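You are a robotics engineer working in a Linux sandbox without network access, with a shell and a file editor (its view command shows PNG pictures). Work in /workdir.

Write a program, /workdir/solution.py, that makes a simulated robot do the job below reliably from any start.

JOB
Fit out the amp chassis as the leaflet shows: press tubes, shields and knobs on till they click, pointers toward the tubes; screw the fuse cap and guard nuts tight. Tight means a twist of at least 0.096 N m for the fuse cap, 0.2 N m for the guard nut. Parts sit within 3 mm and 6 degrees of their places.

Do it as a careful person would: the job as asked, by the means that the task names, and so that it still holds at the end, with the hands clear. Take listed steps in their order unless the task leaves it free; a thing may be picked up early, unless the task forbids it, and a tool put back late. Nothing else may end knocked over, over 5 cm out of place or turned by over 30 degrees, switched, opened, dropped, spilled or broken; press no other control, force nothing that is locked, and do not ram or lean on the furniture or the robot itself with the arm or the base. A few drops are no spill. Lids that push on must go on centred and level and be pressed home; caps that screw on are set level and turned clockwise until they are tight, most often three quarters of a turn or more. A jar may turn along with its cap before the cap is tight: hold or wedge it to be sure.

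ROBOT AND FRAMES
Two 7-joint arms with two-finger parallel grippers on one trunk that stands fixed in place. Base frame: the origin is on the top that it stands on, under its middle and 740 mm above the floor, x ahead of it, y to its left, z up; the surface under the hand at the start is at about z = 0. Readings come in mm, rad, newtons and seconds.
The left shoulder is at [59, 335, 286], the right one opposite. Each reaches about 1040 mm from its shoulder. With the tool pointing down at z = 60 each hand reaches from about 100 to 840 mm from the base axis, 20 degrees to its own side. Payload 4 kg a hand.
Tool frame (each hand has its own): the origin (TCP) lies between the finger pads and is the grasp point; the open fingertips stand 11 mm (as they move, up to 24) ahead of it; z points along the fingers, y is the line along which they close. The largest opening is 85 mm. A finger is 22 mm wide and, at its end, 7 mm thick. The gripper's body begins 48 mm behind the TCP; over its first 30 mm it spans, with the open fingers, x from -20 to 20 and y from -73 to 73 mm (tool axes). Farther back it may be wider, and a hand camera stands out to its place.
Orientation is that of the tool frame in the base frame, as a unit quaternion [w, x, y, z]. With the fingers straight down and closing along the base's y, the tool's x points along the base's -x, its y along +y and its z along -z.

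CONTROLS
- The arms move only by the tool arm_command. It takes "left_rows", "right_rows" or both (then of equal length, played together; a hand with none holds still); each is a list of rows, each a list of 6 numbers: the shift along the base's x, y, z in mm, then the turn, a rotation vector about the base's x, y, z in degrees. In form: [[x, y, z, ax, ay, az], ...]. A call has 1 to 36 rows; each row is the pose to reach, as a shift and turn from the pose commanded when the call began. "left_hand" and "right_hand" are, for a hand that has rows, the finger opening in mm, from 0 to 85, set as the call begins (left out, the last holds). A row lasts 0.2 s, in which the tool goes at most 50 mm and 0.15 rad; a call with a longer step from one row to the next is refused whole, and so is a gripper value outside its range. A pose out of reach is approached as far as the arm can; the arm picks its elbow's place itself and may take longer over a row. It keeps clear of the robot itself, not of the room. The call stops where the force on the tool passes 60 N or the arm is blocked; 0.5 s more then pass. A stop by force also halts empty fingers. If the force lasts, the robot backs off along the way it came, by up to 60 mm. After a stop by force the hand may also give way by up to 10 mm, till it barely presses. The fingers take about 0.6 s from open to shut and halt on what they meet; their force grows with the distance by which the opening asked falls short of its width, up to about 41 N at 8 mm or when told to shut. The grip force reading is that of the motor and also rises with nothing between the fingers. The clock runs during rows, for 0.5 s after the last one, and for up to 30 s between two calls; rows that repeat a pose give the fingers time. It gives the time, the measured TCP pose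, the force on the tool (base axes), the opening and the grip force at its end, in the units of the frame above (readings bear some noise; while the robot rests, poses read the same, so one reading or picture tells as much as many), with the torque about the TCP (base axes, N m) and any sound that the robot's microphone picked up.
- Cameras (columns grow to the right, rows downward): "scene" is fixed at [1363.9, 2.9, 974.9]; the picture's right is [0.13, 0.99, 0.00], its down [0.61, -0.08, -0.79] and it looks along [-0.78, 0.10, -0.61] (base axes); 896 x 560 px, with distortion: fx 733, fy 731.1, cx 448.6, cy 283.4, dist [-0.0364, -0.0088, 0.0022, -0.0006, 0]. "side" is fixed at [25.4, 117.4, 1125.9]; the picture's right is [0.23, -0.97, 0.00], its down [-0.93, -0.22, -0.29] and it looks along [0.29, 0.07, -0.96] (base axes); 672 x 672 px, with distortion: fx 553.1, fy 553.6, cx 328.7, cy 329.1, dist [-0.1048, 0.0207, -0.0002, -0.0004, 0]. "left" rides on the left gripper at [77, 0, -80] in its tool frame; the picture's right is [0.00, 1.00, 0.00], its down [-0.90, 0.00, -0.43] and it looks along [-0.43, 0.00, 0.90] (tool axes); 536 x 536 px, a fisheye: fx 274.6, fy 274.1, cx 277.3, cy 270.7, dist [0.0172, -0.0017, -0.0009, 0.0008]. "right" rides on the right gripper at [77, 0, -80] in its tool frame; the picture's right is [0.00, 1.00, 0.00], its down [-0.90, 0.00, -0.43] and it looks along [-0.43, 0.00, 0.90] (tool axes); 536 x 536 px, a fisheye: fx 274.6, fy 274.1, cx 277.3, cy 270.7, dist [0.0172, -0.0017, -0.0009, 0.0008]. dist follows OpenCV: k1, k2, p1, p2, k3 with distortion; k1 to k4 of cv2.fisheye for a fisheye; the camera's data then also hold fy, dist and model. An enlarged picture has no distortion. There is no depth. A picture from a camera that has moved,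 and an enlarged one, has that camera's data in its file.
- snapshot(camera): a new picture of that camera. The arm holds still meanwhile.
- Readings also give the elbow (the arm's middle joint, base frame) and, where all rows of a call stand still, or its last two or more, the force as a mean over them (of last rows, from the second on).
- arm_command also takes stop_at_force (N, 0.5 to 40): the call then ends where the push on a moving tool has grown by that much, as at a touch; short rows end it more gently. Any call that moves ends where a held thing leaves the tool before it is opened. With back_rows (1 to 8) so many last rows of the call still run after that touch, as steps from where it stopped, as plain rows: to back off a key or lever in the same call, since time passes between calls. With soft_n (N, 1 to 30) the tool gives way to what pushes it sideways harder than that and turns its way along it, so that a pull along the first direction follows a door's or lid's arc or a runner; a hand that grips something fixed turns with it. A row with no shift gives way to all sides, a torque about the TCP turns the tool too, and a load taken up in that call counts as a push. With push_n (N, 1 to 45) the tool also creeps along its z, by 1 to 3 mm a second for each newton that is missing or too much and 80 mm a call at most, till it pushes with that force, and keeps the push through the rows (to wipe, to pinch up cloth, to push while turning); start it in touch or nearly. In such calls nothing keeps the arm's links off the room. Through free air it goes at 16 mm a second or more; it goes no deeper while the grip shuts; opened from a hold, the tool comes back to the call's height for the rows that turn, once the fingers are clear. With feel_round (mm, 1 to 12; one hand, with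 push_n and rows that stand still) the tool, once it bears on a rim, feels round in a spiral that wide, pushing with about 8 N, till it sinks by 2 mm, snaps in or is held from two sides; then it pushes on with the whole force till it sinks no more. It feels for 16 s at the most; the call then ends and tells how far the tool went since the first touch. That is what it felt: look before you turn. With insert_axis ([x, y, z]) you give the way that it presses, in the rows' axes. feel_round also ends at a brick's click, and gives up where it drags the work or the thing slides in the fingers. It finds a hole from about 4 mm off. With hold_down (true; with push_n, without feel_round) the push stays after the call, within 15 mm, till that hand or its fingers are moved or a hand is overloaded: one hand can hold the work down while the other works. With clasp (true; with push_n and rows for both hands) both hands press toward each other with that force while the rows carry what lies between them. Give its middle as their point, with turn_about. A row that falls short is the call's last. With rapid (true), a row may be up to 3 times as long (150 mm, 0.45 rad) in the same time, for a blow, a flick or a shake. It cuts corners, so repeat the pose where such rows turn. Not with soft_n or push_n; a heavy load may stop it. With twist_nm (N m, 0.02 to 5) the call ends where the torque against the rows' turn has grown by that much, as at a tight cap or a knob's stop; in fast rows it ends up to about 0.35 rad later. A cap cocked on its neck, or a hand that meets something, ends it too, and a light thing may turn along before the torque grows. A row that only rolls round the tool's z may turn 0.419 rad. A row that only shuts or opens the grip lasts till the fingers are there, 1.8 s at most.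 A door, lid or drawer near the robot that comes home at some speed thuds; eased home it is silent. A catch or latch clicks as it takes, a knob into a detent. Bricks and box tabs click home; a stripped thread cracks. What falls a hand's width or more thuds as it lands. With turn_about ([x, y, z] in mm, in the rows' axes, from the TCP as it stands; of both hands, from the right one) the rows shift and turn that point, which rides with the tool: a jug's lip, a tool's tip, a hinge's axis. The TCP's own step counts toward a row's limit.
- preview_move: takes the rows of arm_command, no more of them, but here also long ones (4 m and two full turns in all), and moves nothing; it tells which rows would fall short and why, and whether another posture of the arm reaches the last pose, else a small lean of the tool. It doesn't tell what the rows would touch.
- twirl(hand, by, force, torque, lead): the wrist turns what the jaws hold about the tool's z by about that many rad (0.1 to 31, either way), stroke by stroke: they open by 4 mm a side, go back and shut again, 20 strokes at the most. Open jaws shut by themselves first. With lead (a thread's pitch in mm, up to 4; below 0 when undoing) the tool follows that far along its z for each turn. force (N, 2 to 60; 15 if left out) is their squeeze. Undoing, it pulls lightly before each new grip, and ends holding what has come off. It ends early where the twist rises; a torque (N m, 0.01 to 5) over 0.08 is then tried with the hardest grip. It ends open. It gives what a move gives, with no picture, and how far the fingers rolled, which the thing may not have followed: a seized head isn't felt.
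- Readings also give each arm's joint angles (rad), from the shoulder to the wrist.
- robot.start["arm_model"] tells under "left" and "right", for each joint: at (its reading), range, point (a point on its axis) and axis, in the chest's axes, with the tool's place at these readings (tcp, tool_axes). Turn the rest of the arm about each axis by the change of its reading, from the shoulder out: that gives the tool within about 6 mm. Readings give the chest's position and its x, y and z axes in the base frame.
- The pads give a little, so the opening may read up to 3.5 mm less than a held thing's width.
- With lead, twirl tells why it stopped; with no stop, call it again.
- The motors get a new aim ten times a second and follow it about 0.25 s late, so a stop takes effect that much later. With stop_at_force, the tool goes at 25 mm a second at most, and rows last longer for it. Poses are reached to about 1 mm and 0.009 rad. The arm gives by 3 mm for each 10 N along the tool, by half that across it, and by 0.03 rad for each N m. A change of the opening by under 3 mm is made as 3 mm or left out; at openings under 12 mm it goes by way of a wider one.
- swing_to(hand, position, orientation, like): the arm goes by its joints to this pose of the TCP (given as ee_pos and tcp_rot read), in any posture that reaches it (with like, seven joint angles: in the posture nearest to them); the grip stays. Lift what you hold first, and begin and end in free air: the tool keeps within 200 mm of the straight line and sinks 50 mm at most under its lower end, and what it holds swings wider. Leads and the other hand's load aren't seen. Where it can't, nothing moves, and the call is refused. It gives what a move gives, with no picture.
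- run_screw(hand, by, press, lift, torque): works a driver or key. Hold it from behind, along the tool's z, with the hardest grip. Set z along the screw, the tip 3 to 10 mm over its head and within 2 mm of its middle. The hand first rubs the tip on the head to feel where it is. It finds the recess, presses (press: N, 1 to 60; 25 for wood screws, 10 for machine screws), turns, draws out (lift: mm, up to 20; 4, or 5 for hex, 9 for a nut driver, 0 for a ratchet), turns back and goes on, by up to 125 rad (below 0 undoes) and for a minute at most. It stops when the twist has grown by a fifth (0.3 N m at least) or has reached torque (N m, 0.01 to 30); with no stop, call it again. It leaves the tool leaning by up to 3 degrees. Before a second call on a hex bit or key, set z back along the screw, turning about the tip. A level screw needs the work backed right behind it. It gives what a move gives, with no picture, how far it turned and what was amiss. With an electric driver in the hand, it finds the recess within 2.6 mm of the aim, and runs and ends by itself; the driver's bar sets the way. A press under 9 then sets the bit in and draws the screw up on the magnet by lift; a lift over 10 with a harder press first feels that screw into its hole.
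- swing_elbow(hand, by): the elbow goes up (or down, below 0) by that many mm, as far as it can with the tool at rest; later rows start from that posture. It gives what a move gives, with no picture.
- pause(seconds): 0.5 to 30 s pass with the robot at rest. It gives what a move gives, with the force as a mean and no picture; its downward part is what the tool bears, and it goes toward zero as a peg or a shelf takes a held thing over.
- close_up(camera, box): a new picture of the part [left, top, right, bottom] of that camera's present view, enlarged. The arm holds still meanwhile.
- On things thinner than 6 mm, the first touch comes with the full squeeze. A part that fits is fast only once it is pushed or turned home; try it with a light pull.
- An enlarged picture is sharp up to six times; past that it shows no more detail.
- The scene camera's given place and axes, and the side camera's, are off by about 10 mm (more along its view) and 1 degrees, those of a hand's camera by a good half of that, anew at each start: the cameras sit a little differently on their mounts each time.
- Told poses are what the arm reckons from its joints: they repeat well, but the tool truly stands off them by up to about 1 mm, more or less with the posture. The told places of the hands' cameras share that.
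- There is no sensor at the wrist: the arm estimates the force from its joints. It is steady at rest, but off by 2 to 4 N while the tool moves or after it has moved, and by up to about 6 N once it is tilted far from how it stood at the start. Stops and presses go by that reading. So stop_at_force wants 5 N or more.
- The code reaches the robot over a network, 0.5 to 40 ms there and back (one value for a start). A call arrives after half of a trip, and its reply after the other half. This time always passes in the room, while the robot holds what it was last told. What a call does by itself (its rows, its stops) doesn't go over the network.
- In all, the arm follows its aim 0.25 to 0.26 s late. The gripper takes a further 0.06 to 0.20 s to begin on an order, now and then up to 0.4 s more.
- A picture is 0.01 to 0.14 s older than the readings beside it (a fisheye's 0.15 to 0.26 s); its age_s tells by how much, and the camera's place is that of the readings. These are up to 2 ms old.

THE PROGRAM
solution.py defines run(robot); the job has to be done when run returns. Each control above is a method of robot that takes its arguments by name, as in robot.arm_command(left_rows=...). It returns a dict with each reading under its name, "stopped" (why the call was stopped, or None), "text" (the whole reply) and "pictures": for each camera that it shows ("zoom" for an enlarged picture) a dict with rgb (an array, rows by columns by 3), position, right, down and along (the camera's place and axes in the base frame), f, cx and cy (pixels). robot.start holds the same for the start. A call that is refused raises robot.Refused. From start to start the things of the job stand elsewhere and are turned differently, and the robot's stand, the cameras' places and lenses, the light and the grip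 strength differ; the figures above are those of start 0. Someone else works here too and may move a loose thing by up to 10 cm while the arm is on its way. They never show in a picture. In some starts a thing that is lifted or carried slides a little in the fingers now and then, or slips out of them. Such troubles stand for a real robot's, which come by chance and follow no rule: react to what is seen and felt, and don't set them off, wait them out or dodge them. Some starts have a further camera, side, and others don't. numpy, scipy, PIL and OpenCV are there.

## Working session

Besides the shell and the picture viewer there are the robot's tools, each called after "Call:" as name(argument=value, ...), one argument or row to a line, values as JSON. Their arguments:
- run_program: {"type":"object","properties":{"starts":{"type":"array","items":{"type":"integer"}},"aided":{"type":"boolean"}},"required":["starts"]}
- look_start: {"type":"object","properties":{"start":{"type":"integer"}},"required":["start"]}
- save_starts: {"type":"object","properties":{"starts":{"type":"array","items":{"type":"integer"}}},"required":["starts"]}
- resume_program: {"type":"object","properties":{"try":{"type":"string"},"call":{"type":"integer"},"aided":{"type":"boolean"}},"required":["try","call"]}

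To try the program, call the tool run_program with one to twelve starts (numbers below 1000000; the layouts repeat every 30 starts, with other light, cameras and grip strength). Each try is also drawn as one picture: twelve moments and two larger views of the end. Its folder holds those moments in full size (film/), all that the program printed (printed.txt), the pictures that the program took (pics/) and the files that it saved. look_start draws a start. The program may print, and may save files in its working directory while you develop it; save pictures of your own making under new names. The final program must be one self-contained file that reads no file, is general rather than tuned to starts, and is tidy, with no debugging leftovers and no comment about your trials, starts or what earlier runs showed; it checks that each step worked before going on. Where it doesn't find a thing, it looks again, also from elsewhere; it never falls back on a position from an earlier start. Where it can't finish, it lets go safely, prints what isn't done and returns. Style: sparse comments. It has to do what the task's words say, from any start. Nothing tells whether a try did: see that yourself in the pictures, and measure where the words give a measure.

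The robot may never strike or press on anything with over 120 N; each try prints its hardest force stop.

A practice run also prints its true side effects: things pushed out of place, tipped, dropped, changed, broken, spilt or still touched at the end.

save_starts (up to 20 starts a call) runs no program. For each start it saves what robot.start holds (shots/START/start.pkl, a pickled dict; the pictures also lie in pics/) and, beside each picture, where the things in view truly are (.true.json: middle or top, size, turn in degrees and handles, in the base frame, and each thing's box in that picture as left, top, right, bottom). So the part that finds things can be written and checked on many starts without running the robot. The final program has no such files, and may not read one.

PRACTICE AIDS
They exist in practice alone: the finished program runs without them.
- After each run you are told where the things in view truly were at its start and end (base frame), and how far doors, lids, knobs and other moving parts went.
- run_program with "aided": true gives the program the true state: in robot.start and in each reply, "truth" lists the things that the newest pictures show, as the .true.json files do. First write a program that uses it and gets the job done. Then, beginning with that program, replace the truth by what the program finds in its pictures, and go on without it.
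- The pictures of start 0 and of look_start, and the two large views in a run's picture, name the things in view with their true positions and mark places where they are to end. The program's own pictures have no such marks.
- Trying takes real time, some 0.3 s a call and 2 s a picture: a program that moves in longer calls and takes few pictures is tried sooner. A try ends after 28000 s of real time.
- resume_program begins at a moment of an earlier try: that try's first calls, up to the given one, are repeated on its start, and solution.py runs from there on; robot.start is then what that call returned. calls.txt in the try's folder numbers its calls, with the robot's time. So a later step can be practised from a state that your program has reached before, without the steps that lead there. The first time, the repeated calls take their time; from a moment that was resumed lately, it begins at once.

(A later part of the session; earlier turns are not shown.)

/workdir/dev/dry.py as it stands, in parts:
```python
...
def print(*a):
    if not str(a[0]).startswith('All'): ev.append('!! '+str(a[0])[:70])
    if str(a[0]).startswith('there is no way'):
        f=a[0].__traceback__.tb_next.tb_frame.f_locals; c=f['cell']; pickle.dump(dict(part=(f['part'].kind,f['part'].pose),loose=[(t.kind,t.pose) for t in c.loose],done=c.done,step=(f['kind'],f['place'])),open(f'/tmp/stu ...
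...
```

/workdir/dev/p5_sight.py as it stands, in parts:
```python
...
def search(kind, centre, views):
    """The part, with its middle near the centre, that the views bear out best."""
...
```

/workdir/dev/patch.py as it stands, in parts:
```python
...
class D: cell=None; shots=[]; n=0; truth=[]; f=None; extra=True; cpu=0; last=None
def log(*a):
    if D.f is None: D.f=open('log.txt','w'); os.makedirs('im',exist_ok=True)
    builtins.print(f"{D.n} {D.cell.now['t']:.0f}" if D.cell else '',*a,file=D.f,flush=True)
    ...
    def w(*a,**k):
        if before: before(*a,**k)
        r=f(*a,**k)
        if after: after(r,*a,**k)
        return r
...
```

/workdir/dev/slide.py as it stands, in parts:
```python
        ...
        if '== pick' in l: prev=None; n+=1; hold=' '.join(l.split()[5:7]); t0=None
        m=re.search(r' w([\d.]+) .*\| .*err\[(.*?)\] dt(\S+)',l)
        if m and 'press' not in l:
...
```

```bash
cd /workdir; tail -1 train3.log; for s in 13 14 15 16 18; do echo "#### $s"; grep -E '==|!!|REFUSED|Trace' runs/021_start$s/log.txt | tail -32 | cut -c1-170; done
```

```text
30999 8790 239.4 12.9 39.6 11.5 13.0 7.1 24.3 9.6 4.7 9.3 13.2 7.1 15.6 7.7 11.7 17.8 6.8 6.9 2.5 18.1
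#### 13
95 228 == pick left slant0 w29.5 open43.5 tilt2 cost0.8 hold [ 0.   0.  59.8]
116 261 == install power tube (58, 114)
123 277 == closer power tube [370.4 428.9  16.2] -> [370.2 428.7  16.2] t93.4 err[ 1.2 -1.3  0.2] dt-0.6 s0.39
123 277 == relocate power tube
123 277 == pick left slant90 w29.5 open43.5 tilt15 cost4.3 hold [76.   0.  20.3]
138 312 == relocated True
138 312 == install power tube (58, 114)
144 320 == closer power tube [470.5 248.   14.6] -> [469.5 243.8  16.2] t93.4 err[ 0.5 -0.2  0.2] dt0.4 s0.51
144 320 == pick right slant60 w29.5 open43.5 tilt33 cost3.7 hold [46.8  0.  43.8]
167 380 == install rectifier (58, 10)
268 617 !! no rectifier is to be found
268 617 == install rectifier (58, 10)
268 617 == check [279.1 -31.9]
283 654 == checked [279.1 -31.9]
343 801 == closer rectifier [335.8 314.6  61.8] -> [335.5 315.4  61.8] t0.0 err[ 0.5  0.4 -0.2] dt0.0 s0.27
343 801 == pick left slant15 w37.6 open51.6 tilt15 cost1.5 hold [-14.5   0.   64.1]
365 838 == install guard (58, 62)
469 1099 !! no guard is to be found
469 1099 == install guard (58, 62)
469 1099 == check [279.1 -31.9]
477 1118 == checked [279.1 -31.9]
492 1154 == closer fuse [329.6 -85.2  75.4] -> None
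594 1398 !! no guard is to be found
594 1398 == install guard (58, 62)
594 1398 == check [279.1 -31.9]
608 1434 == checked [279.1 -31.9]
723 1723 !! no guard is to be found
723 1723 == install guard (58, 62)
723 1723 == check [279.1 -31.9]
733 1745 == checked [279.1 -31.9]
848 2032 !! no guard is to be found
852 2051 !! Not done: guard, guard nut, guard nut, preamp tube, preamp tube, preamp tube, shield, shield, shield, fuse, fuse cap, knob, knob, knob
#### 14
84 167 == survey [344.  -71.6] -0.15238090273396465 [array([ 1.8, -1.1, -0.4]), array([0. , 0. , 0.8])] 
84 167 == install power tube (58, 62)
90 187 == closer power tube [471.6 294.4  16.2] -> [471.6 294.5  16.2] t93.4 err[-0.4 -1.5  0.2] dt-0.6 s0.48
90 187 == pick left slant45 w29.5 open43.5 tilt48 cost3.8 hold [30.4  0.  50.7]
100 216 REFUSED swing_to swing_to was refused: it found no way there; nothing moved [1.3 0.6 0.  2.1 1.4 0.7 0.6]
100 216 REFUSED swing_to swing_to was refused: it found no way there; nothing moved [ 0.8  0.1 -0.1  2.2  1.3  0.   0.7]
102 220 REFUSED swing_to swing_to was refused: it found no way there; nothing moved [1.3 0.6 0.  2.1 1.4 0.7 0.6]
117 238 == install power tube (58, 114)
124 252 == closer power tube [494.1 374.   16.2] -> [494.6 374.7  16.2] t93.4 err[ 1.6 -0.3  0.2] dt0.4 s0.38
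124 252 == pick left slant60 w29.5 open35.5 tilt36 cost6.8 hold [46.8  0.  47.3]
136 282 REFUSED swing_to swing_to was refused: it found no way there; nothing moved [ 0.4 -0.2 -2.2  0.6 -0.7 -0.9  0.3]
138 286 REFUSED swing_to swing_to was refused: it found no way there; nothing moved [ 0.2  0.3 -1.1  1.2 -1.   0.1 -0. ]
140 291 REFUSED swing_to swing_to was refused: it found no way there; nothing moved [-0.   0.8 -0.1  1.9 -1.3  1.1 -0.4]
154 311 == install rectifier (58, 10)
254 572 !! no rectifier is to be found
254 572 == install rectifier (58, 10)
254 572 == check [344.  -71.6]
264 606 == checked [344.  -71.6]
366 866 !! no rectifier is to be found
366 866 == install rectifier (58, 10)
366 866 == check [344.  -71.6]
378 901 == checked [344.  -71.6]
481 1155 !! no rectifier is to be found
481 1155 == install rectifier (58, 10)
481 1155 == check [344.  -71.6]
493 1196 == checked [344.  -71.6]
594 1449 !! no rectifier is to be found
596 1469 !! Not done: rectifier, guard, guard nut, guard nut, preamp tube, preamp tube, preamp tube, shield, shield, shield, fuse, fuse cap, knob, knob, knob
#### 15
236 518 == closer rectifier [470.9 415.   17.2] -> None
244 530 == closer rectifier [469.7 414.   17.2] -> None
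252 543 == closer rectifier [469.1 414.   17.2] -> None
252 543 !! no rectifier is to be found
252 543 == install rectifier (58, 10)
252 543 == check [271.1  13.5]
262 563 == checked [271.1  13.5]
273 588 == closer rectifier [468.8 414.4  17.2] -> [469.4 414.4  17.2] t89.5 err[-2.6 -2.6  0.2] dt-0.5 s0.30
273 588 == pick right slant60 w37.6 open51.6 tilt33 cost4.8 hold [48.5  0.  47.5]
298 662 !! the rectifier does not go into its seat
301 672 REFUSED swing_to swing_to was refused: it found no way there; nothing moved [ 0.5 -0.3 -0.1  2.3  0.3  0.7 -0.6]
301 672 REFUSED swing_to swing_to was refused: it found no way there; nothing moved [ 0.5 -0.  -0.1  2.1  0.7  0.2  0.2]
311 692 == install rectifier (58, 10)
311 692 == check [271.1  13.5]
325 729 == checked [271.1  13.5]
340 769 == closer rectifier [ 530.3 -206.8   17.9] -> [ 531.4 -208.4   17.2] t89.5 err[-1.6 -0.4  0.2] dt-0.5 s0.34
340 769 == pick right slant60 w37.6 open51.6 tilt29 cost2.8 hold [64.1  0.  53. ]
361 812 == install guard (58, 62)
472 1096 !! no guard is to be found
472 1096 == install guard (58, 62)
472 1096 == check [271.1  13.5]
484 1142 == checked [271.1  13.5]
588 1420 !! no guard is to be found
588 1420 == install guard (58, 62)
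588 1420 == check [271.1  13.5]
601 1460 == checked [271.1  13.5]
711 1726 !! no guard is to be found
711 1726 == install guard (58, 62)
711 1726 == check [271.1  13.5]
724 1764 == checked [271.1  13.5]
835 2028 !! no guard is to be found
836 2039 !! Not done: guard, guard nut, guard nut, preamp tube, preamp tube, preamp tube, shield, shield, shield, fuse, fuse cap, knob, knob, knob
#### 16
94 217 == survey [326.6 120.3] -0.029791250594879706 [array([1.1, 1.4, 2.7]), array([0. , 0. , 1.8])] 
94 217 == install power tube (58, 62)
100 235 == closer power tube [393.7 400.8  57. ] -> [393.5 400.3  57. ] t0.0 err[1.5 0.3 0. ] dt0.0 s0.35
100 235 == pick left slant0 w29.5 open43.5 tilt0 cost0.5 hold [ 0.   0.  59.8]
122 270 == install power tube (58, 114)
129 285 == closer power tube [477.7 551.   16.2] -> [478.3 548.8  16.2] t93.4 err[ 1.3 -0.2  0.2] dt0.4 s0.43
129 285 == pick left slant60 w29.5 open43.5 tilt33 cost2.9 hold [46.8  0.  43.8]
150 334 == install rectifier (58, 10)
255 575 !! no rectifier is to be found
255 575 == install rectifier (58, 10)
255 575 == check [326.6 120.3]
267 612 == checked [326.6 120.3]
379 895 !! no rectifier is to be found
379 895 == install rectifier (58, 10)
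379 895 == check [326.6 120.3]
393 940 == checked [326.6 120.3]
507 1220 !! no rectifier is to be found
507 1220 == install rectifier (58, 10)
507 1220 == check [326.6 120.3]
521 1265 == checked [326.6 120.3]
637 1555 !! no rectifier is to be found
639 1574 !! Not done: rectifier, guard, guard nut, guard nut, preamp tube, preamp tube, preamp tube, shield, shield, shield, fuse, fuse cap, knob, knob, knob
#### 18
95 229 == pick left slant0 w29.5 open43.5 tilt0 cost0.8 hold [ 0.   0.  59.8]
117 265 == install power tube (58, 114)
124 278 == closer power tube [348.1 410.4  57. ] -> [347.2 411.   61. ] t1.5 err[1.2 0.  4. ] dt1.5 s0.48
124 278 == pick left slant0 w29.5 open43.5 tilt1 cost0.7 hold [ 0.   0.  63.3]
145 310 == install rectifier (58, 10)
152 321 == closer rectifier [418.1 342.3  17.2] -> None
158 331 == closer rectifier [418.9 342.   17.2] -> None
164 341 == closer rectifier [418.9 341.3  17.2] -> None
170 351 == closer rectifier [418.5 341.8  17.2] -> None
170 351 !! no rectifier is to be found
170 351 == install rectifier (58, 10)
170 351 == check [276.   69.9]
178 374 == checked [276.   69.9]
186 394 == closer rectifier [418.9 341.4  17.2] -> [418.5 340.9  17.2] t89.5 err[1.5 0.9 0.2] dt-0.5 s0.34
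186 394 == pick left slant45 w37.6 open51.6 tilt45 cost3.1 hold [46.   0.  61.9]
211 436 == install guard (58, 62)
312 699 !! no guard is to be found
312 699 == install guard (58, 62)
312 699 == check [276.   69.9]
323 734 == checked [276.   69.9]
433 1018 !! no guard is to be found
433 1018 == install guard (58, 62)
433 1018 == check [276.   69.9]
446 1056 == checked [276.   69.9]
553 1313 !! no guard is to be found
553 1313 == install guard (58, 62)
553 1313 == check [276.   69.9]
567 1356 == checked [276.   69.9]
578 1380 REFUSED swing_to swing_to was refused: it found no way there; nothing moved [ 0.1  0.8 -0.6  1.4 -0.3 -0.9 -0.6]
579 1388 REFUSED swing_to swing_to was refused: it found no way there; nothing moved [ 0.1  0.8 -0.6  1.4 -0.3 -0.9 -0.6]
679 1631 !! no guard is to be found
680 1641 !! Not done: guard, guard nut, guard nut, preamp tube, preamp tube, preamp tube, shield, shield, shield, fuse, fuse cap, knob, knob, knob
```

```bash
cd /workdir; for s in 11 12; do echo "#### $s"; grep -E '==|!!|Trace' runs/021_start$s/log.txt | cut -c1-150 | awk 'NR>12'; done
```

```text
#### 11
192 386 == closer guard [ 366.8 -483.    65.1] -> [ 365.6 -483.1   65.1] t1.0 err[-1.4 -2.1 -0.9] dt1.0 dyaw0.1 s0.33
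192 386 == pick right slant0 w46 open60 tilt1 cost1.7 hold [  0.    0.  111.8]
207 418 == install guard nut (58, 184)
215 431 == closer guard nut [ 494.7 -360.7   14.6] -> [ 494.6 -361.1   14.6] t0.0 err[-0.4 -1.1 -0.4] dt0.0 s0.71
215 431 == pick right slant0 w25 open39 tilt0 cost2.4 hold [ 0.   0.  31.6]
231 462 == screw guard nut
312 707 == install guard nut (58, -60)
320 721 == closer guard nut [ 510.8 -417.9   14.6] -> [ 511.  -417.7   14.6] t0.0 err[-1.  -0.7 -0.4] dt0.0 s0.71
320 721 == pick right slant0 w25 open39 tilt0 cost2.2 hold [ 0.   0.  31.6]
336 748 == screw guard nut
423 1013 == install preamp tube (-16, 45)
433 1043 == closer preamp tube [276.9 157.6  17.1] -> [276.8 157.9  15.6] t111.8 err[-0.2 -1.1 -0.4] dt-1.2 s0.47
433 1043 == relocate preamp tube
433 1043 == pick left slant110 w21 open35 tilt2 cost4.7 hold [40.4  0.   6.1]
448 1081 == relocated True
448 1081 == install preamp tube (-16, 45)
454 1090 == closer preamp tube [312.8 373.7  10.4] -> [313.6 374.6  10.4] t90.0 err[-1.4 -2.4  0.4] dt-1.0 s0.42
454 1090 == relocate preamp tube
454 1090 == relocated False
454 1090 == push preamp tube None
454 1090 == relocate preamp tube
454 1090 == relocated False
460 1102 == closer preamp tube [375.1 381.9  10.4] -> [374.9 381.9  10.4] t90.0 err[-1.1 -1.1  0.4] dt0.0 s0.34
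460 1102 == relocate preamp tube
460 1102 == relocated False
460 1102 == push preamp tube None
466 1111 == closer shield [239.3 319.6  23.9] -> [237.6 319.6  23.9] t90.0 err[-1.4 -2.4 -0.1] dt-0.0 s0.51
466 1111 == relocate shield
466 1111 == pick right slant90 w31.5 open45.5 tilt0 cost3.7 hold [47.   0.  20.1]
489 1172 == relocated True
489 1172 == install preamp tube (-16, 45)
500 1200 == closer preamp tube [374.9 381.9  10.4] -> [375.  381.2  10.4] t90.0 err[-1.  -1.8  0.4] dt-0.0 s0.37
500 1200 == relocate preamp tube
500 1200 == relocated False
500 1200 == push preamp tube None
500 1200 == relocate preamp tube
500 1200 == relocated False
506 1211 == closer preamp tube [315.4 374.5  10.4] -> [315.  375.1  10.4] t90.0 err[ 0.  -1.9  0.4] dt-1.0 s0.41
506 1211 == relocate preamp tube
506 1211 == relocated False
506 1211 == push preamp tube None
512 1222 == closer preamp tube [375.  381.2  10.4] -> [375.2 381.7  10.4] t90.0 err[-0.8 -1.3  0.4] dt-0.0 s0.32
512 1222 == push preamp tube None
512 1222 !! there is no way to take the next part
512 1222 == install preamp tube (-16, 45)
512 1222 == check [339.6 -89.2]
522 1248 == checked [339.6 -89.2]
534 1278 == closer preamp tube [375.2 381.7  10.4] -> [374.5 380.9  10.4] t90.0 err[-1.5 -2.1  0.4] dt-0.0 s0.34
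534 1278 == relocate preamp tube
534 1278 == relocated False
534 1278 == push preamp tube None
534 1278 == relocate preamp tube
534 1278 == relocated False
542 1293 == closer preamp tube [314.7 374.3  10.4] -> [314.4 374.5  10.4] t90.0 err[-0.6 -2.5  0.4] dt-1.0 s0.48
542 1293 == relocate preamp tube
542 1293 == relocated False
542 1293 == push preamp tube None
550 1309 == closer preamp tube [374.5 380.9  10.4] -> [375.1 381.5  10.4] t90.0 err[-0.9 -1.5  0.4] dt0.0 s0.44
550 1309 == push preamp tube None
550 1309 !! there is no way to take the next part
550 1309 == install preamp tube (-16, 45)
550 1309 == check [339.6 -89.2]
565 1353 == checked [339.6 -89.2]
577 1384 == closer preamp tube [375.1 381.5  10.4] -> [375.  381.2  10.4] t90.0 err[-1.  -1.8  0.4] dt-0.0 s0.46
577 1384 == relocate preamp tube
577 1384 == relocated False
577 1384 == push preamp tube None
577 1384 == relocate preamp tube
577 1384 == relocated False
587 1411 == closer preamp tube [313.9 374.8  10.4] -> [314.3 375.3  10.4] t90.0 err[-0.7 -1.7  0.4] dt-1.0 s0.40
587 1411 == relocate preamp tube
587 1411 == relocated False
587 1411 == push preamp tube None
599 1437 == closer preamp tube [375.  381.2  10.4] -> [375.  381.6  10.4] t90.0 err[-1.  -1.4  0.4] dt-0.0 s0.43
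599 1437 == push preamp tube None
599 1437 !! there is no way to take the next part
599 1437 == install preamp tube (-16, 45)
599 1437 == check [339.6 -89.2]
614 1479 == checked [339.6 -89.2]
626 1513 == closer preamp tube [489.9 230.7   9. ] -> [488.6 230.5  10.4] t90.0 err[-1.4 -0.5  0.4] dt-1.0 s0.60
626 1513 == push preamp tube ('left', array([533.7, 219. ,  29.6]), array([-20.3,   5.2,   0. ]), np.False_)
632 1529 !! the preamp tube had to be moved
632 1529 == install preamp tube (-16, 45)
632 1529 == check [339.6 -89.2]
647 1567 == checked [339.6 -89.2]
659 1598 == closer preamp tube [375.  381.6  10.4] -> [374.9 381.   10.4] t90.0 err[-1.1 -2.   0.4] dt-0.0 s0.42
659 1598 == relocate preamp tube
659 1598 == relocated False
659 1598 == push preamp tube None
659 1598 == relocate preamp tube
659 1598 == relocated False
669 1624 == closer preamp tube [314.1 374.9  10.4] -> [313.9 375.   10.4] t90.0 err[-1.1 -2.   0.4] dt-1.0 s0.49
669 1624 == relocate preamp tube
669 1624 == relocated False
669 1624 == push preamp tube None
681 1651 == closer preamp tube [374.9 381.   10.4] -> [374.7 381.7  10.4] t90.0 err[-1.3 -1.3  0.4] dt-0.0 s0.41
681 1651 == push preamp tube None
681 1651 !! there is no way to take the next part
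681 1651 == install preamp tube (-16, 45)
681 1651 == check [339.6 -89.2]
696 1693 == checked [339.6 -89.2]
708 1724 == closer preamp tube [374.7 381.7  10.4] -> [374.8 381.2  10.4] t90.0 err[-1.2 -1.8  0.4] dt-0.0 s0.41
708 1724 == relocate preamp tube
708 1724 == relocated False
708 1724 == push preamp tube None
708 1724 == relocate preamp tube
708 1724 == relocated False
718 1749 == closer preamp tube [313.8 374.8  10.4] -> [314.  375.3  10.4] t90.0 err[-1.  -1.7  0.4] dt-1.0 s0.48
718 1749 == relocate preamp tube
718 1749 == relocated False
718 1749 == push preamp tube None
730 1775 == closer preamp tube [374.8 381.2  10.4] -> [375.1 381.4  10.4] t90.0 err[-0.9 -1.6  0.4] dt-0.0 s0.44
730 1775 == push preamp tube None
730 1775 !! there is no way to take the next part
730 1775 == install preamp tube (-16, 45)
730 1775 == check [339.6 -89.2]
745 1818 == checked [339.6 -89.2]
757 1849 == closer preamp tube [375.1 381.4  10.4] -> [374.9 381.1  10.4] t90.0 err[-1.1 -1.9  0.4] dt-0.0 s0.45
757 1849 == relocate preamp tube
757 1849 == relocated False
757 1849 == push preamp tube None
757 1849 == relocate preamp tube
757 1849 == relocated False
768 1876 == closer preamp tube [314.2 374.9  10.4] -> [314.  375.1  10.4] t90.0 err[-1.  -1.9  0.4] dt-1.0 s0.47
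768 1876 == relocate preamp tube
768 1876 == relocated False
768 1876 == push preamp tube None
780 1902 == closer preamp tube [374.9 381.1  10.4] -> [374.9 381.4  10.4] t90.0 err[-1.1 -1.6  0.4] dt-0.0 s0.39
780 1902 == push preamp tube None
780 1902 !! there is no way to take the next part
780 1902 == install preamp tube (-16, 45)
780 1902 == check [339.6 -89.2]
795 1945 == checked [339.6 -89.2]
807 1979 == closer preamp tube [314.1 375.1  10.4] -> [313.9 374.9  10.4] t90.0 err[-1.1 -2.1  0.4] dt-1.0 s0.45
807 1979 == push preamp tube None
807 1979 == relocate preamp tube
807 1979 == relocated False
807 1979 == push preamp tube None
807 1979 == relocate preamp tube
807 1979 == relocated False
818 2004 == closer preamp tube [375.9 381.9  10.4] -> [375.1 381.9  10.4] t90.0 err[-0.9 -1.1  0.4] dt-0.0 s0.38
818 2004 == relocate preamp tube
818 2004 == relocated False
818 2004 == push preamp tube None
828 2026 == closer preamp tube [313.9 374.9  10.4] -> [314.3 375.1  10.4] t90.0 err[-0.7 -1.9  0.4] dt-1.0 s0.46
828 2026 == push preamp tube ('left', array([273.2, 377.3,  31.7]), array([146. ,   0.6,  -0. ]), np.False_)
834 2055 !! Not done: preamp tube, preamp tube, preamp tube, shield, shield, shield, fuse, fuse cap, knob, knob, knob
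#### 12
177 393 == pick left slant60 w29.5 open43.5 tilt33 cost3.5 hold [56.3  0.  49.3]
201 443 == install rectifier (58, 10)
207 455 == closer rectifier [464.7 528.6  17.2] -> None
213 465 == closer rectifier [463.7 526.6  17.2] -> None
219 475 == closer rectifier [464.4 527.1  17.2] -> None
225 487 == closer rectifier [464.9 527.7  17.2] -> None
225 487 !! no rectifier is to be found
225 487 == install rectifier (58, 10)
225 487 == check [336.3 117.3]
235 510 == checked [336.3 117.3]
244 532 == closer rectifier [464.4 527.5  17.2] -> [464.  526.5  17.2] t89.5 err[ 1.  -3.5 -0.8] dt1.5 s0.35
244 532 == pick left slant60 w37.6 open51.6 tilt33 cost6.5 hold [-48.5   0.   47.5]
262 590 !! the rectifier does not go into its seat
271 616 == install rectifier (58, 10)
271 616 == check [336.3 117.3]
282 639 == checked [336.3 117.3]
297 680 == closer rectifier [ 590.3 -162.7   17.1] -> [ 592.1 -167.2   17.2] t89.5 err[-0.9 -1.2 -0.8] dt1.5 s0.33
297 680 == pick right slant60 w37.6 open51.6 tilt29 cost1.8 hold [56.3  0.  48.5]
317 722 == install guard (58, 62)
323 733 == closer guard [ 366.4 -282.6   64.7] -> [ 366.1 -283.6   66. ] t1.0 err[ 1.1 -1.6  0. ] dt1.0 dyaw0.4 s0.39
323 733 == pick right slant0 w46 open60 tilt1 cost1.9 hold [  0.    0.  117.8]
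338 766 == install guard nut (58, 184)
345 779 == closer guard nut [ 420.9 -209.9   14.6] -> [ 420.5 -210.5   14.6] t0.0 err[ 0.5 -0.5 -0.4] dt0.0 s0.74
345 779 == pick left slant0 w25 open39 tilt0 cost3.2 hold [ 0.   0.  31.6]
363 832 == screw guard nut
450 1124 == install guard nut (58, -60)
457 1144 == closer guard nut [ 501.3 -127.1   13.9] -> [ 501.  -128.4   14.6] t0.0 err[ 1.  -0.4 -0.4] dt0.0 s0.68
457 1144 == pick right slant0 w25 open39 tilt0 cost2.4 hold [ 0.   0.  31.6]
472 1177 == screw guard nut
559 1446 == install preamp tube (-16, 45)
569 1480 == closer preamp tube [325.7 464.3  47. ] -> [326.  463.8  47. ] t0.0 err[ 1.  -1.2 -0. ] dt0.0 s0.47
569 1480 == pick left slant0 w21 open35 tilt0 cost2.2 hold [ 0.   0.  44.3]
589 1516 == install preamp tube (-16, 105)
597 1533 == closer preamp tube [287.4 379.   18.4] -> [287.6 378.1  18.4] t90.0 err[ 0.6 -0.9  0.4] dt-1.0 s0.41
597 1533 == relocate preamp tube
597 1533 == relocated False
597 1533 == push preamp tube None
597 1533 == relocate preamp tube
597 1533 == relocated False
603 1548 == closer shield [240.  344.7  15.9] -> [239.8 346.3  15.9] t90.0 err[-0.2 -0.7 -0.1] dt0.0 s0.41
603 1548 == relocate shield
603 1548 == relocated False
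603 1548 == push shield None
609 1563 == closer preamp tube [287.6 378.1  18.4] -> [287.  379.5  18.4] t90.0 err[-0.   0.5  0.4] dt-1.0 s0.34
609 1563 == push preamp tube ('right', array([295.2, 374. ,  56.6]), array([-30.,  -1.,   0.]), np.True_)
622 1600 == install preamp tube (-16, 105)
632 1630 == closer preamp tube [271.9 379.6  18.4] -> [276.8 369.7  18.4] t90.0 err[ 0.8 -1.3  0.4] dt-1.0 s0.35
632 1630 == relocate preamp tube
632 1630 == pick right slant90 w21 open27 tilt15 cost6.3 hold [-43.    0.   20.8]
643 1663 !! the preamp tube is not where it was
643 1663 == install preamp tube (-16, 105)
643 1663 == check [336.3 117.3]
655 1700 == checked [336.3 117.3]
663 1718 == closer preamp tube [276.8 369.7  18.4] -> [276.5 371.2  18.4] t90.0 err[0.5 0.2 0.4] dt-1.0 s0.42
663 1718 == relocate preamp tube
663 1718 == pick right slant90 w21 open27 tilt15 cost7.4 hold [-43.    0.   20.8]
685 1791 == relocated True
685 1791 == install preamp tube (-16, 105)
685 1791 == check [336.3 117.3]
697 1821 == checked [336.3 117.3]
710 1856 == closer preamp tube [ 370.  -222.5   18.4] -> [ 373.1 -221.9   18.4] t90.0 err[ 1.1 -0.9  0.4] dt1.0 s0.45
710 1856 == pick left slant60 w21 open35 tilt30 cost6.7 hold [28.6  0.  37.3]
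744 1940 == install preamp tube (-16, 165)
750 1950 == closer preamp tube [271.6 574.2  10.4] -> [271.5 582.   10.4] t90.0 err[-0.5 -1.   0.4] dt-1.0 s0.52
750 1950 == relocate preamp tube
750 1950 == relocated False
750 1950 == push preamp tube None
750 1950 == relocate preamp tube
750 1950 == pick left slant180 w59.0 open73.0 tilt8 cost15.1 hold [ 4.  29.5 15.3]
764 1984 == relocated True
764 1984 == install preamp tube (-16, 165)
770 1994 == closer preamp tube [510.5 517.2  11.5] -> [510.3 516.7  10.4] t90.0 err[ 0.3 -1.3  0.4] dt-1.0 s0.55
770 1994 == pick left slant60 w21 open35 tilt30 cost5.2 hold [28.6  0.  37.3]
789 2034 !! the preamp tube does not go into its seat
799 2053 == install preamp tube (-16, 165)
799 2053 == check [336.3 117.3]
807 2076 == checked [336.3 117.3]
816 2093 == closer preamp tube [510.  497.2  10.4] -> [509.8 497.6  10.4] t90.0 err[-0.2 -1.4  0.4] dt-1.0 s0.59
816 2093 == pick left slant60 w21 open35 tilt30 cost5.4 hold [28.6  0.  37.3]
835 2132 !! the preamp tube does not go into its seat
845 2152 == install preamp tube (-16, 165)
845 2152 == check [336.3 117.3]
855 2181 == checked [336.3 117.3]
867 2207 == closer preamp tube [510.4 497.4  10.4] -> [509.9 497.6  10.4] t90.0 err[-0.1 -1.4  0.4] dt-1.0 s0.54
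867 2207 == pick left slant60 w21 open35 tilt30 cost6.1 hold [28.6  0.  37.3]
885 2249 !! the preamp tube does not go into its seat
895 2268 == install preamp tube (-16, 165)
895 2268 == check [336.3 117.3]
905 2298 == checked [336.3 117.3]
917 2323 == closer preamp tube [510.3 497.4  10.5] -> [510.3 497.2  10.4] t90.0 err[ 0.3 -0.8  0.4] dt-1.0 s0.54
917 2323 == push preamp tube ('left', array([554.5, 511.7,  29.6]), array([-20. ,  -6.5,   0. ]), np.False_)
925 2345 !! the preamp tube had to be moved
925 2345 == install preamp tube (-16, 165)
925 2345 == check [336.3 117.3]
935 2370 == checked [336.3 117.3]
949 2401 == closer preamp tube [490.4 490.9  10.4] -> [494.6 493.   10.4] t90.0 err[ 0.6 -1.   0.4] dt-1.0 s0.54
949 2401 == pick left slant60 w21 open35 tilt30 cost9.3 hold [28.6  0.  37.3]
968 2441 !! the preamp tube does not go into its seat
978 2460 == install preamp tube (-16, 165)
978 2460 == check [336.3 117.3]
988 2490 == checked [336.3 117.3]
999 2512 == closer preamp tube [510.1 497.   10.4] -> [510.3 496.9  10.4] t90.0 err[ 0.3 -1.1  0.4] dt-1.0 s0.55
999 2512 == pick left slant60 w21 open35 tilt30 cost7.2 hold [28.6  0.  37.3]
1017 2555 !! the preamp tube does not go into its seat
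1027 2574 == install preamp tube (-16, 165)
1027 2574 == check [336.3 117.3]
1037 2604 == checked [336.3 117.3]
1049 2631 == closer preamp tube [510.7 497.5  15.8] -> [513.3 498.4  10.4] t90.0 err[-0.7 -1.6  0.4] dt-1.0 s0.48
1049 2631 == pick left slant60 w21 open35 tilt30 cost9.3 hold [28.6  0.  37.3]
1067 2672 !! the preamp tube does not go into its seat
1077 2691 == install preamp tube (-16, 165)
1077 2691 == check [336.3 117.3]
1087 2721 == checked [336.3 117.3]
1100 2751 == closer preamp tube [510.2 497.   10.5] -> [511.6 497.4  10.4] t90.0 err[ 0.6 -0.6  0.4] dt-1.0 s0.54
1100 2751 == push preamp tube ('left', array([555.7, 512.4,  29.6]), array([-34.1, -11.6,   0. ]), np.False_)
1106 2765 !! the preamp tube had to be moved
1106 2765 == install preamp tube (-16, 165)
1106 2765 == check [336.3 117.3]
1116 2790 == checked [336.3 117.3]
1127 2813 == closer preamp tube [477.7 485.3  10.4] -> [482.2 487.6  10.4] t90.0 err[ 0.2 -1.4  0.4] dt-1.0 s0.57
1127 2813 == pick left slant60 w21 open35 tilt30 cost8.8 hold [28.6  0.  37.3]
1146 2856 !! the preamp tube does not go into its seat
1156 2876 == install preamp tube (-16, 165)
1156 2876 == check [336.3 117.3]
1167 2907 == checked [336.3 117.3]
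1178 2929 == closer preamp tube [510.5 497.2  12.3] -> [509.8 497.4  10.4] t90.0 err[-0.2 -0.6  0.4] dt-1.0 s0.52
1178 2929 == pick left slant60 w21 open35 tilt30 cost13.4 hold [28.6  0.  37.3]
1196 2970 !! the preamp tube does not go into its seat
1208 3000 !! Not done: preamp tube, shield, shield, shield, fuse, fuse cap, knob, knob, knob
```

```bash
cd /workdir; cat dev/lg.sh; awk '$1>=770 && $1<=800' runs/021_start12/log.txt | cut -c1-250; echo; awk '$1>=244 && $1<=262' runs/021_start12/log.txt | cut -c1-250
```

```text
#!/bin/bash
# lg.sh run [from to]: events only, or calls in a range
f=$(ls -d /workdir/runs/$1*/ | head -1)log.txt
if [ -z "$2" ]; then grep -E "==|!!|Error|REFUSED" $f | cut -c1-${W:-130}; else awk -v a=$2 -v b=$3 '$1>=a && $1<=b' $f | grep -v "  pic" | sed -E 's/stopped in row ([0-9]+) \((left|right) hand\): (.{28})[^|]*/STOP\1 \3 /; s/ +/ /g; s/through //; s/arm_c //' | cut -c1-${W:-200}; fi
770 1994    pic 167 inspect
770 1994 == closer preamp tube [510.5 517.2  11.5] -> [510.3 516.7  10.4] t90.0 err[ 0.3 -1.3  0.4] dt-1.0 s0.55
770 1994 == pick left slant60 w21 open35 tilt30 cost5.2 hold [28.6  0.  37.3]
771 1996    arm_c l pick grip [511.8 506.4 122.5] d [ 0.2 -0.4 -0.5] F [ 0.3  0.4 -0.1] Mz0.12 w35.6  
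772 2001    swing l install pick [469.3 500.2  79.4] d [-0.4  0.3 -0.9] F [-0.5  0.2 -1.1] Mz0.06 w35.6  
773 2001    pic 168 pick
774 2002    arm_c l install pick [477.  502.6  66.5] d [ 0.2 -0.1 -0.9] F [-1.1  0.1 -0.6] Mz-0.06 w35.6  
775 2006    arm_c l install pick [496.6 510.8  29.7] d [-1.  -0.5  1.2] F [-0.4  0.6  1.2] Mz-0.07 w35.6 stopped in row 15 (left hand): the force on the tool changed by as much as was asked; the commanded pose now lies on the row's line, as far along
776 2007    arm_c l install pick [497.3 510.9  29.5] d [-0.3 -0.4  1. ] F [-1.8 -0.7  4. ] Mz-0.05 w35.6  
777 2008    arm_c l pick grip [497.7 511.3  30.7] d [0.1 0.  2.2] F [-1.4 -0.3  5.5] Mz-0.08 w20.9  
778 2012    arm_c l install pick [497.2 511.3  98.7] d [-0.4  0.   0.2] F [-0.7  0.  -1.4] Mz-0.09 w20.9 | [509.9 516.6  78.4] t89.9 err[-0.1 -1.4 -0.6] dt-0.1 
779 2013    swing l insert bring [495.4 512.9 154.1] d [-0.2  0.1  0.2] F [ 0.5  0.2 -2.1] Mz-0.19 w20.9 | [508.1 518.2 133.8] t90.0 err[ 0.1 -0.8 -0.2] dt-0.0 
780 2016    swing l insert bring [344.9 425.3 119.6] d [-0.1 -0.3 -0.6] F [ 1.3  1.5 -0.1] Mz0.01 w20.9 | [346.  419.9  95.7] t46.5 err[ 0.  -4.1  1.7] dt-0.5 
781 2019    swing l insert bring [320.3 302.6 260.8] d [ 0.1  0.1 -0.5] F [1.2 0.5 0.2] Mz-0.29 w20.9 | [320.3 282.4 247. ] t0.1 err[ 0.3 -4.6  5. ] dt-0.9 
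782 2021    swing l insert bring [320.5 302.4 131.8] d [ 0.3 -0.1  0.5] F [ 0.   0.9 -0.2] Mz-0.01 w20.9 | [320.4 282.2 117.9] t0.1 err[ 0.4 -4.8  4.9] dt-0.9 
783 2021    pic 169 <lambda>
784 2024    arm_c l insert sink [319.9 302.3 114.4] d [-0.2 -0.2 17.6] F [0.  0.6 2.1] Mz0.01 w20.9 stopped in row 11 (left hand): the force on the tool changed by as much as was asked; the commanded pose now lies on the row's line, as far along as t
785 2025    arm_c l insert sink [319.9 302.2 114.4] d [-0.2 -0.3 17.6] F [0.5 0.3 1.6] Mz-0.08 w20.9 stopped in row 3 (left hand): the force on the tool changed by as much as was asked; the commanded pose now lies on the row's line, as far along as t
786 2030    arm_c l install insert [320.2 298.9 104.6] d [ 0.3 -3.3 -9.8] F [ 0.7 -0.4  2.7] Mz-0.12 w20.3 stopped in row 3 (left hand): it sank and bears again, or is held from two sides; the commanded pose is now the measured one | [320.5 278.3  91
786 2030 TEXT ["left joints allow a turn about the tool's z of: [5.411, -3.491]", 'the left tool went since the first touch: [0.2, -3.3, -9.8]', 'stops so far: 1, the hardest at 60 N', 'stopped in row 3 (left hand): it sank and bears again, or is hel
787 2031    arm_c l insert sink [320.1 298.8 104.6] d [-0.1 -0.1  7.8] F [ 0.7 -0.1  2.1] Mz-0.15 w20.3 stopped in row 3 (left hand): the force on the tool changed by as much as was asked; the commanded pose now lies on the row's line, as far along a
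788 2032    arm_c l insert sink [320.1 298.7 104.6] d [-0.1 -0.2  7.8] F [ 0.6 -0.1  1.7] Mz-0.19 w20.3 stopped in row 3 (left hand): the force on the tool changed by as much as was asked; the commanded pose now lies on the row's line, as far along a
789 2034    arm_c l install insert [320.3 302.6 132.6] d [0.2 0.1 0.3] F [ 0.6  1.4 -1.9] Mz-0.28 w20.3 | [320.3 282.4 118.8] t0.1 err[ 1.3 -5.6  4.8] dt-0.9 
789 2034 !! the preamp tube does not go into its seat
790 2036    arm_c l carry_out recover [319.8 302.7 161.6] d [-0.3  0.2 -0.7] F [ 1.2  0.1 -2.4] Mz-0.25 w20.3 | [319.8 282.5 147.8] t0.1 err[ 0.8 -5.5  4.8] dt-0.9 
791 2038    swing l put_down bring [318.9 303.9 288.5] d [0.  0.4 0.9] F [ 1.2  0.8 -0.8] Mz-0.36 w20.3 | [318.9 283.6 274.8] t0.2 err[ 0.9 -5.4  4.8] dt0.2 
792 2043    swing l put_down bring [497.1 492.3 124.2] d [ 0.1 -0.3  0.4] F [-1.2  0.1 -2.2] Mz0.00 w20.3 | [510.1 497.  103.9] t90.0 err[ 0.1 -1.  -0.1] dt-0.0 
793 2045    swing l put_down bring [497.2 493.   64. ] d [0.2 0.4 0.2] F [-0.6  0.6  1.8] Mz0.01 w20.3 | [510.2 497.7  43.7] t90.0 err[ 0.2 -1.3 -0.3] dt-0.0 
794 2045    pic 170 <lambda>
795 2049    arm_c l put_down sink [497.1 492.4  30.7] d [ 0.  -0.2  4.5] F [-0.9 -0.6  2.5] Mz0.15 w20.3 stopped in row 19 (left hand): the force on the tool changed by as much as was asked; the commanded pose now lies on the row's line, as far along
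796 2051    arm_c l put_down sink [497.  492.6  30.7] d [-0.1 -0.   4.5] F [-1.1 -0.4  2.4] Mz0.01 w20.3 stopped in row 3 (left hand): the force on the tool changed by as much as was asked; the commanded pose now lies on the row's line, as far along 
797 2052    arm_c l let_go grip [497.  492.6  30.6] d [ 0.   0.  -0.1] F [-0.8 -0.4  1.8] Mz0.00 w29.5  
798 2053    arm_c l let_go let_go [468.7 482.4  82.8] d [ 0.1 -0.3  0.2] F [0.7 0.3 0. ] Mz-0.14 w29.5  
799 2053    pic 171 let_go
799 2053 == install preamp tube (-16, 165)
799 2053 == check [336.3 117.3]
800 2058    swing l inspect look [312.7 280.4 243.6] d [-0.2 -0.3  0.3] F [ 0.8  0.7 -0.9] Mz0.03 w29.5  

244 532    pic 82 inspect
244 532 == closer rectifier [464.4 527.5  17.2] -> [464.  526.5  17.2] t89.5 err[ 1.  -3.5 -0.8] dt1.5 s0.35
244 532 == pick left slant60 w37.6 open51.6 tilt33 cost6.5 hold [-48.5   0.   47.5]
245 534    arm_c l pick grip [457.3 535.2 128.6] d [-0.2  0.  -0.2] F [ 1.7 -0.2  2.1] Mz-0.04 w51.7  
246 538    swing l install pick [697.9 625.6 215.1] d [-0.2  0.1  0.1] F [-0.1 -1.9 -1.1] Mz0.28 w51.7  
247 542    swing l install pick [486.7 484.9 144.6] d [-0.1 -0.4  0.5] F [-0.1 -0.2  0.6] Mz0.11 w51.7  
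248 544    swing l install pick [486.5 485.8  84. ] d [-0.3  0.5 -0.1] F [ 0.  -0.1  0.9] Mz0.19 w51.7  
249 544    pic 83 pick
250 544    arm_c l install pick [482.9 492.2  71.4] d [ 0.2 -0.1 -0. ] F [ 0.3 -1.1  0.1] Mz0.15 w51.7  
251 548    arm_c l install pick [470.2 512.8  34.9] d [ 0.2 -0.3  1.3] F [ 2.3 -2.5  3. ] Mz0.07 w51.7  
252 550    arm_c l pick grip [470.3 513.1  34.9] d [ 0.3 -0.   1.3] F [ 2.5 -2.6  3.2] Mz0.12 w36.7  
253 553    arm_c l install pick [469.8 512.4 104.1] d [-0.2 -0.7  0.5] F [ 1.  -0.8 -1.4] Mz0.08 w36.7 | [463.5 525.8  86.4] t89.5 err[-0.5 -5.2 -0.6] dt1.5 
254 563    swing l insert bring [378.1 117.9 279.7] d [-0.4 -0.4 -0.1] F [-1.3  0.1  0. ] Mz-0.24 w36.7 | [393.9 126.9 265.4] t0.2 err[4.9 2.9 8.4] dt-1.8 
255 565    swing l insert bring [378.2 118.6 149.4] d [-0.3  0.3 -0.4] F [ 0.1 -1.9  0.2] Mz0.35 w36.7 | [394.1 127.6 135.2] t0.3 err[5.1 2.6 8.2] dt-1.7 
256 565    pic 84 <lambda>
257 568    arm_c l insert sink [379.2 118.9 130.8] d [ 0.7  0.7 11.6] F [-0.3  0.3  1.5] Mz-0.01 w36.7 stopped in row 13 (left hand): the force on the tool changed by as much as was asked; the commanded pose now lies on the row's line, as far along a
258 569    arm_c l insert sink [379.  118.7 130.7] d [ 0.5  0.5 11.5] F [-0.8  0.3  3. ] Mz-0.13 w36.7 stopped in row 4 (left hand): the force on the tool changed by as much as was asked; the commanded pose now lies on the row's line, as far along as
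259 586    arm_c l install insert [378.6 119.5 129.1] d [-0.4  0.8 -1.6] F [-3.  -0.1  8.9] Mz-0.05 w36.7 | [395.  127.5 114.9] t0.1 err[5.  1.5 6.9] dt-4.9 
259 586 TEXT ["left joints allow a turn about the tool's z of: [2.967, -3.316]", 'the left tool went since the first touch: [-0.3, 0.7, -1.1]']
260 587    arm_c l insert sink [379.4 119.7 129.9] d [ 0.8  0.2 10.7] F [0.3 0.3 2.5] Mz-0.12 w36.4 stopped in row 3 (left hand): the force on the tool changed by as much as was asked; the commanded pose now lies on the row's line, as far along as th
261 589    arm_c l insert sink [379.9 119.6 129.8] d [ 1.3  0.1 10.6] F [-0.8  0.4  2.9] Mz-0.15 w36.4 stopped in row 3 (left hand): the force on the tool changed by as much as was asked; the commanded pose now lies on the row's line, as far along as
262 590    arm_c l install insert [377.9 118.  150.4] d [-0.6 -0.2 -0.3] F [-0.9  1.2 -0.9] Mz-0.28 w36.4 | [393.6 127.1 136. ] t0.4 err[4.6 2.1 7. ] dt-4.6 
262 590 !! the rectifier does not go into its seat
```

```bash
cd /workdir; cat > dev/held.py <<'E'
# in-hand error after the lift and at the end of the carry: held.py RUNGLOB
import sys,glob,re
for f in sorted(glob.glob(f'/workdir/runs/{sys.argv[1]}/log.txt')):
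    print('##',f.split('/')[3]); cur=None; out=[]
    for l in open(f):
        if '== pick' in l: cur=[l.split()[0],' '.join(l.split()[4:7]),re.search(r'hold (.*)',l).group(1)]; out.append(cur)
        elif cur and 'err[' in l and '|' in l:
            e=re.search(r'err(\[.*?\]) dt(\S+)',l); w=re.search(r' w([\d.]+)',l).group(1); s=re.sub(r' +',' ',e.group(1))+e.group(2)+' w'+w
            if ' pick [' in l: cur[3:]=['lift '+s]
            elif ' bring [' in l and len(cur)<6: cur[4:]=[l.split()[4][:3]+' '+s]
            elif len(cur)==5: cur.append('')
        elif cur and '!!' in l: cur.append(l.split('!!')[1].strip()[4:40]); cur=None
    for c in out: print(*c)
E
python3 dev/held.py '021_start1[257]'
```

```text
## 021_start12
100 left slant0 w29.5 [ 0.   0.  59.8] lift [ 1.3 0.3 -0.3]0.1 w32.8 ins [ 1.3 -0.6 0.6]0.0 w32.8 
130 left slant60 w29.5 [46.8  0.  43.8] lift [0.7 0.8 0.5]-0.5 w28.8 ins [ 1.4 -5.4 7. ]-3.8 w28.4  power tube does not go into its seat
177 left slant60 w29.5 [56.3  0.  49.3] lift [ 1.4 -0.5 0.2]-0.6 w28.8 ins [ 1.1 -4.5 4. ]0.2 w28.8  ectifier is to be found
244 left slant60 w37.6 [-48.5   0.   47.5] lift [-0.5 -5.2 -0.6]1.5 w36.7 ins [5.1 2.6 8.2]-1.7 w36.7  rectifier does not go into its seat
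297 right slant60 w37.6 [56.3  0.  48.5] lift [-1.2 -0.3 -0.8]1.5 w37.3 ins [ 1. -0.7 0.2]-1.9 w37.3 
323 right slant0 w46 [  0.    0.  117.8] lift [ 1.2 -1.7 0.7]0.9 w46.4 ins [ 0.9 -0.2 1. ]-0.8 w46.4 
345 left slant0 w25 [ 0.   0.  31.6] lift [ 0.2 -0. 0.2]0.1 w24.8 ins [ 0.9 -0.6 0.4]0.2 w24.8 
457 right slant0 w25 [ 0.   0.  31.6] lift [ 1. 0.3 -0.2]0.2 w24.8 ins [0. 0.1 0.6]0.2 w24.8 
569 left slant0 w21 [ 0.   0.  44.3] lift [ 0.6 -1.2 -0. ]0.1 w20.9 ins [2.3 0.2 3.1]-1.8 w20.9 
632 right slant90 w21 [-43.    0.   20.8] preamp tube is not where it was
663 right slant90 w21 [-43.    0.   20.8] lift [ 0.3 -0.1 -0.2]-0.1 w20.3 put [-2.1 -1.5 0.7]0.9 w20.3 
710 left slant60 w21 [28.6  0.  37.3] lift [ 0.9 -0.5 -0.1]-0.0 w20.9 ins [ 0.4 -4.6 4.1]-0.9 w20.9 
750 left slant180 w59.0 [ 4.  29.5 15.3] lift [ 0.6 -0.1 -0.3]-1.0 w58.9 put [ 0.2 -0.6 0.8]1.0 w58.9 
770 left slant60 w21 [28.6  0.  37.3] lift [-0.1 -1.4 -0.6]-0.1 w20.9 ins [ 0.4 -4.8 4.9]-0.9 w20.9  preamp tube does not go into its sea
816 left slant60 w21 [28.6  0.  37.3] lift [-0.1 -1.4 -0.6]-0.2 w20.3 ins [ 0.9 -4.7 5.5]-0.9 w20.3  preamp tube does not go into its sea
867 left slant60 w21 [28.6  0.  37.3] lift [ 0.3 -1.1 0.6]-0.1 w20.3 ins [ 1.1 -4.8 5.8]-0.7 w20.3  preamp tube does not go into its sea
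949 left slant60 w21 [28.6  0.  37.3] lift [ 0.5 -1.4 0.5]-0.1 w20.3 ins [ 1.6 -4.9 5.2]-0.9 w20.3  preamp tube does not go into its sea
999 left slant60 w21 [28.6  0.  37.3] lift [-0.2 -0.8 0.5]-0.2 w20.9 ins [ 0.8 -2.7 5.6]-1.8 w20.3  preamp tube does not go into its sea
1049 left slant60 w21 [28.6  0.  37.3] lift [-0.2 -1.3 -0.1]-0.1 w20.3 ins [ 1.3 -5.2 5.9]-0.8 w20.3  preamp tube does not go into its sea
1127 left slant60 w21 [28.6  0.  37.3] lift [-0.1 -0.6 1.4]0.9 w20.3 ins [ 1.5 -3.5 4.5]-0.9 w20.3  preamp tube does not go into its sea
1178 left slant60 w21 [28.6  0.  37.3] lift [ 0. -1. 0.3]-0.2 w20.3 ins [ 1.1 -4.6 5.6]-0.8 w20.3  preamp tube does not go into its sea
## 021_start15
103 left slant0 w29.5 [ 0.   0.  59.8] lift [-0.4 0. 2.7]0.5 w28.9 ins [ 1.1 -0.1 2.5]-0.9 w28.9 
131 left slant90 w29.5 [-54.    0.   20.3] lift [-0.4 -1.5 0. ]0.4 w28.4 put [-3.5 -2.3 0.8]-0.1 w28.4 
158 left slant60 w29.5 [46.8  0.  43.8] lift [-0.3 -1.7 -0. ]0.4 w28.9 ins [-0.6 -2.7 2.3]-0.8 w28.9 
208 left slant90 w37.6 [65.   0.  19.5] lift [-0.4 -3.4 -0. ]-0.7 w35.9 put [-3.1 -2.4 0. ]-0.0 w35.9  ectifier is to be found
273 right slant60 w37.6 [48.5  0.  47.5] lift [-4. -1.1 0.2]0.5 w37.5 ins [-1.7 1.2 6.7]-0.9 w37.5  rectifier does not go into its seat
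340 right slant60 w37.6 [64.1  0.  53. ] lift [-1.6 -1.6 0.2]-0.5 w36.7 ins [-1.6 0.9 4.5]0.1 w36.7  uard is to be found
## 021_start17
90 left slant0 w29.5 [ 0.   0.  59.8] lift [1. 0.9 0.2]0.1 w28.8 ins [ 0.5 1.3 -0.8]0.2 w28.8 
115 left slant60 w29.5 [46.8  0.  43.8] lift [ 1.2 2.9 -1.4]1.3 w28.8 ins [ 0.9 -0.1 1.1]-2.0 w28.8  ectifier is to be found
188 right slant0 w37.6 [ 0.  0. 66.] lift [ 0.4 -0.1 0. ]0.2 w36.4 ins [ 0.2 0.2 -0.2]0.1 w36.4 
221 right slant0 w46 [  0.    0.  111.8] lift [0.5 0. 0.6]1.1 w46.4 ins [1.9 0. 0.3]-1.0 w46.4 
245 right slant0 w25 [ 0.   0.  31.6] lift [ 1. -0. -0.2]0.1 w24.8 ins [ 0.7 1.1 -0.4]0.1 w24.8 
364 right slant75 w25 [-10.6   0.   23.4] lift [ 0.3 0.4 -0.4]-0.1 w24.8 put [1.8 0.5 1.1]-0.4 w24.8 
388 right slant0 w25 [ 0.   0.  31.6] lift [0.7 0.7 0.4]0.2 w24.8 ins [ 1.1 -0.4 -0.4]0.2 w24.8 
505 right slant0 w21 [ 0.   0.  43.8] lift [1.4 0.9 0.5]0.2 w20.8 ins [1.7 0.9 0.2]0.2 w20.8 
547 left slant90 w21 [-33.    0.   20.8] lift [ 1. 0.9 -0.2]-0.9 w20.8 put [0.2 0.4 0.2]-0.2 w20.8 
567 right slant60 w21 [28.6  0.  37.3] lift [-1.3 0.9 0.2]-1.0 w20.4 ins [1.4 0.2 4.3]-0.7 w20.4 
601 left slant60 w21 [-28.6   0.   37.3] preamp tube is not where it was
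623 left slant60 w21 [28.6  0.  37.3] lift [0.6 1.4 0.2]-1.0 w20.8 ins [1.4 1.4 0.6]-0.8 w20.8 
651 left slant60 w31.5 [40.7  0.  43.6] lift [0.8 1.4 0.7]0.1 w31.6 ins [0.9 0.9 0.6]0.1 w31.6 
681 right slant60 w31.5 [32.9  0.  35.6] lift [0.4 0.5 2.2]0.6 w31.2 ins [0.1 0.4 1.1]-0.9 w31.2 
718 right slant110 w31.5 [35.7  0.   3.6] lift [-1. 1.2 0.2]-0.0 w31.6 put [ 0.6 -1.4 0.1]0.1 w31.6 
742 left slant60 w31.5 [-32.9   0.   39.1] lift [0.6 0.6 0.9]-0.0 w31.2 ins [1. 1.3 0.9]0.1 w31.2 
781 right slant0 w6 [ 0.   0.  42.4] lift [ 0.6 -0. 0.1]0.1 w6.0 ins [ 0.8 -0.4 -0.4]0.3 w6.0 
804 right slant30 w24.4 [ 4.   0.  27.6] lift [ 0.9 0.1 -1. ]-0.3 w24.0 ins [ 1.1 -0.4 -1.7]-0.9 w24.0 
866 right slant0 w11.2 [ 0.  0. 39.]
913 right slant15 w32 [ 3.5 -3.  29.6] lift [ 0.8 0.9 -0. ]0.1 w31.6 ins [ 1. -0.7 -0.2]0.2 w31.6 
973 left slant0 w11.2 [ 0.  0. 39.] parts are fitted.
```

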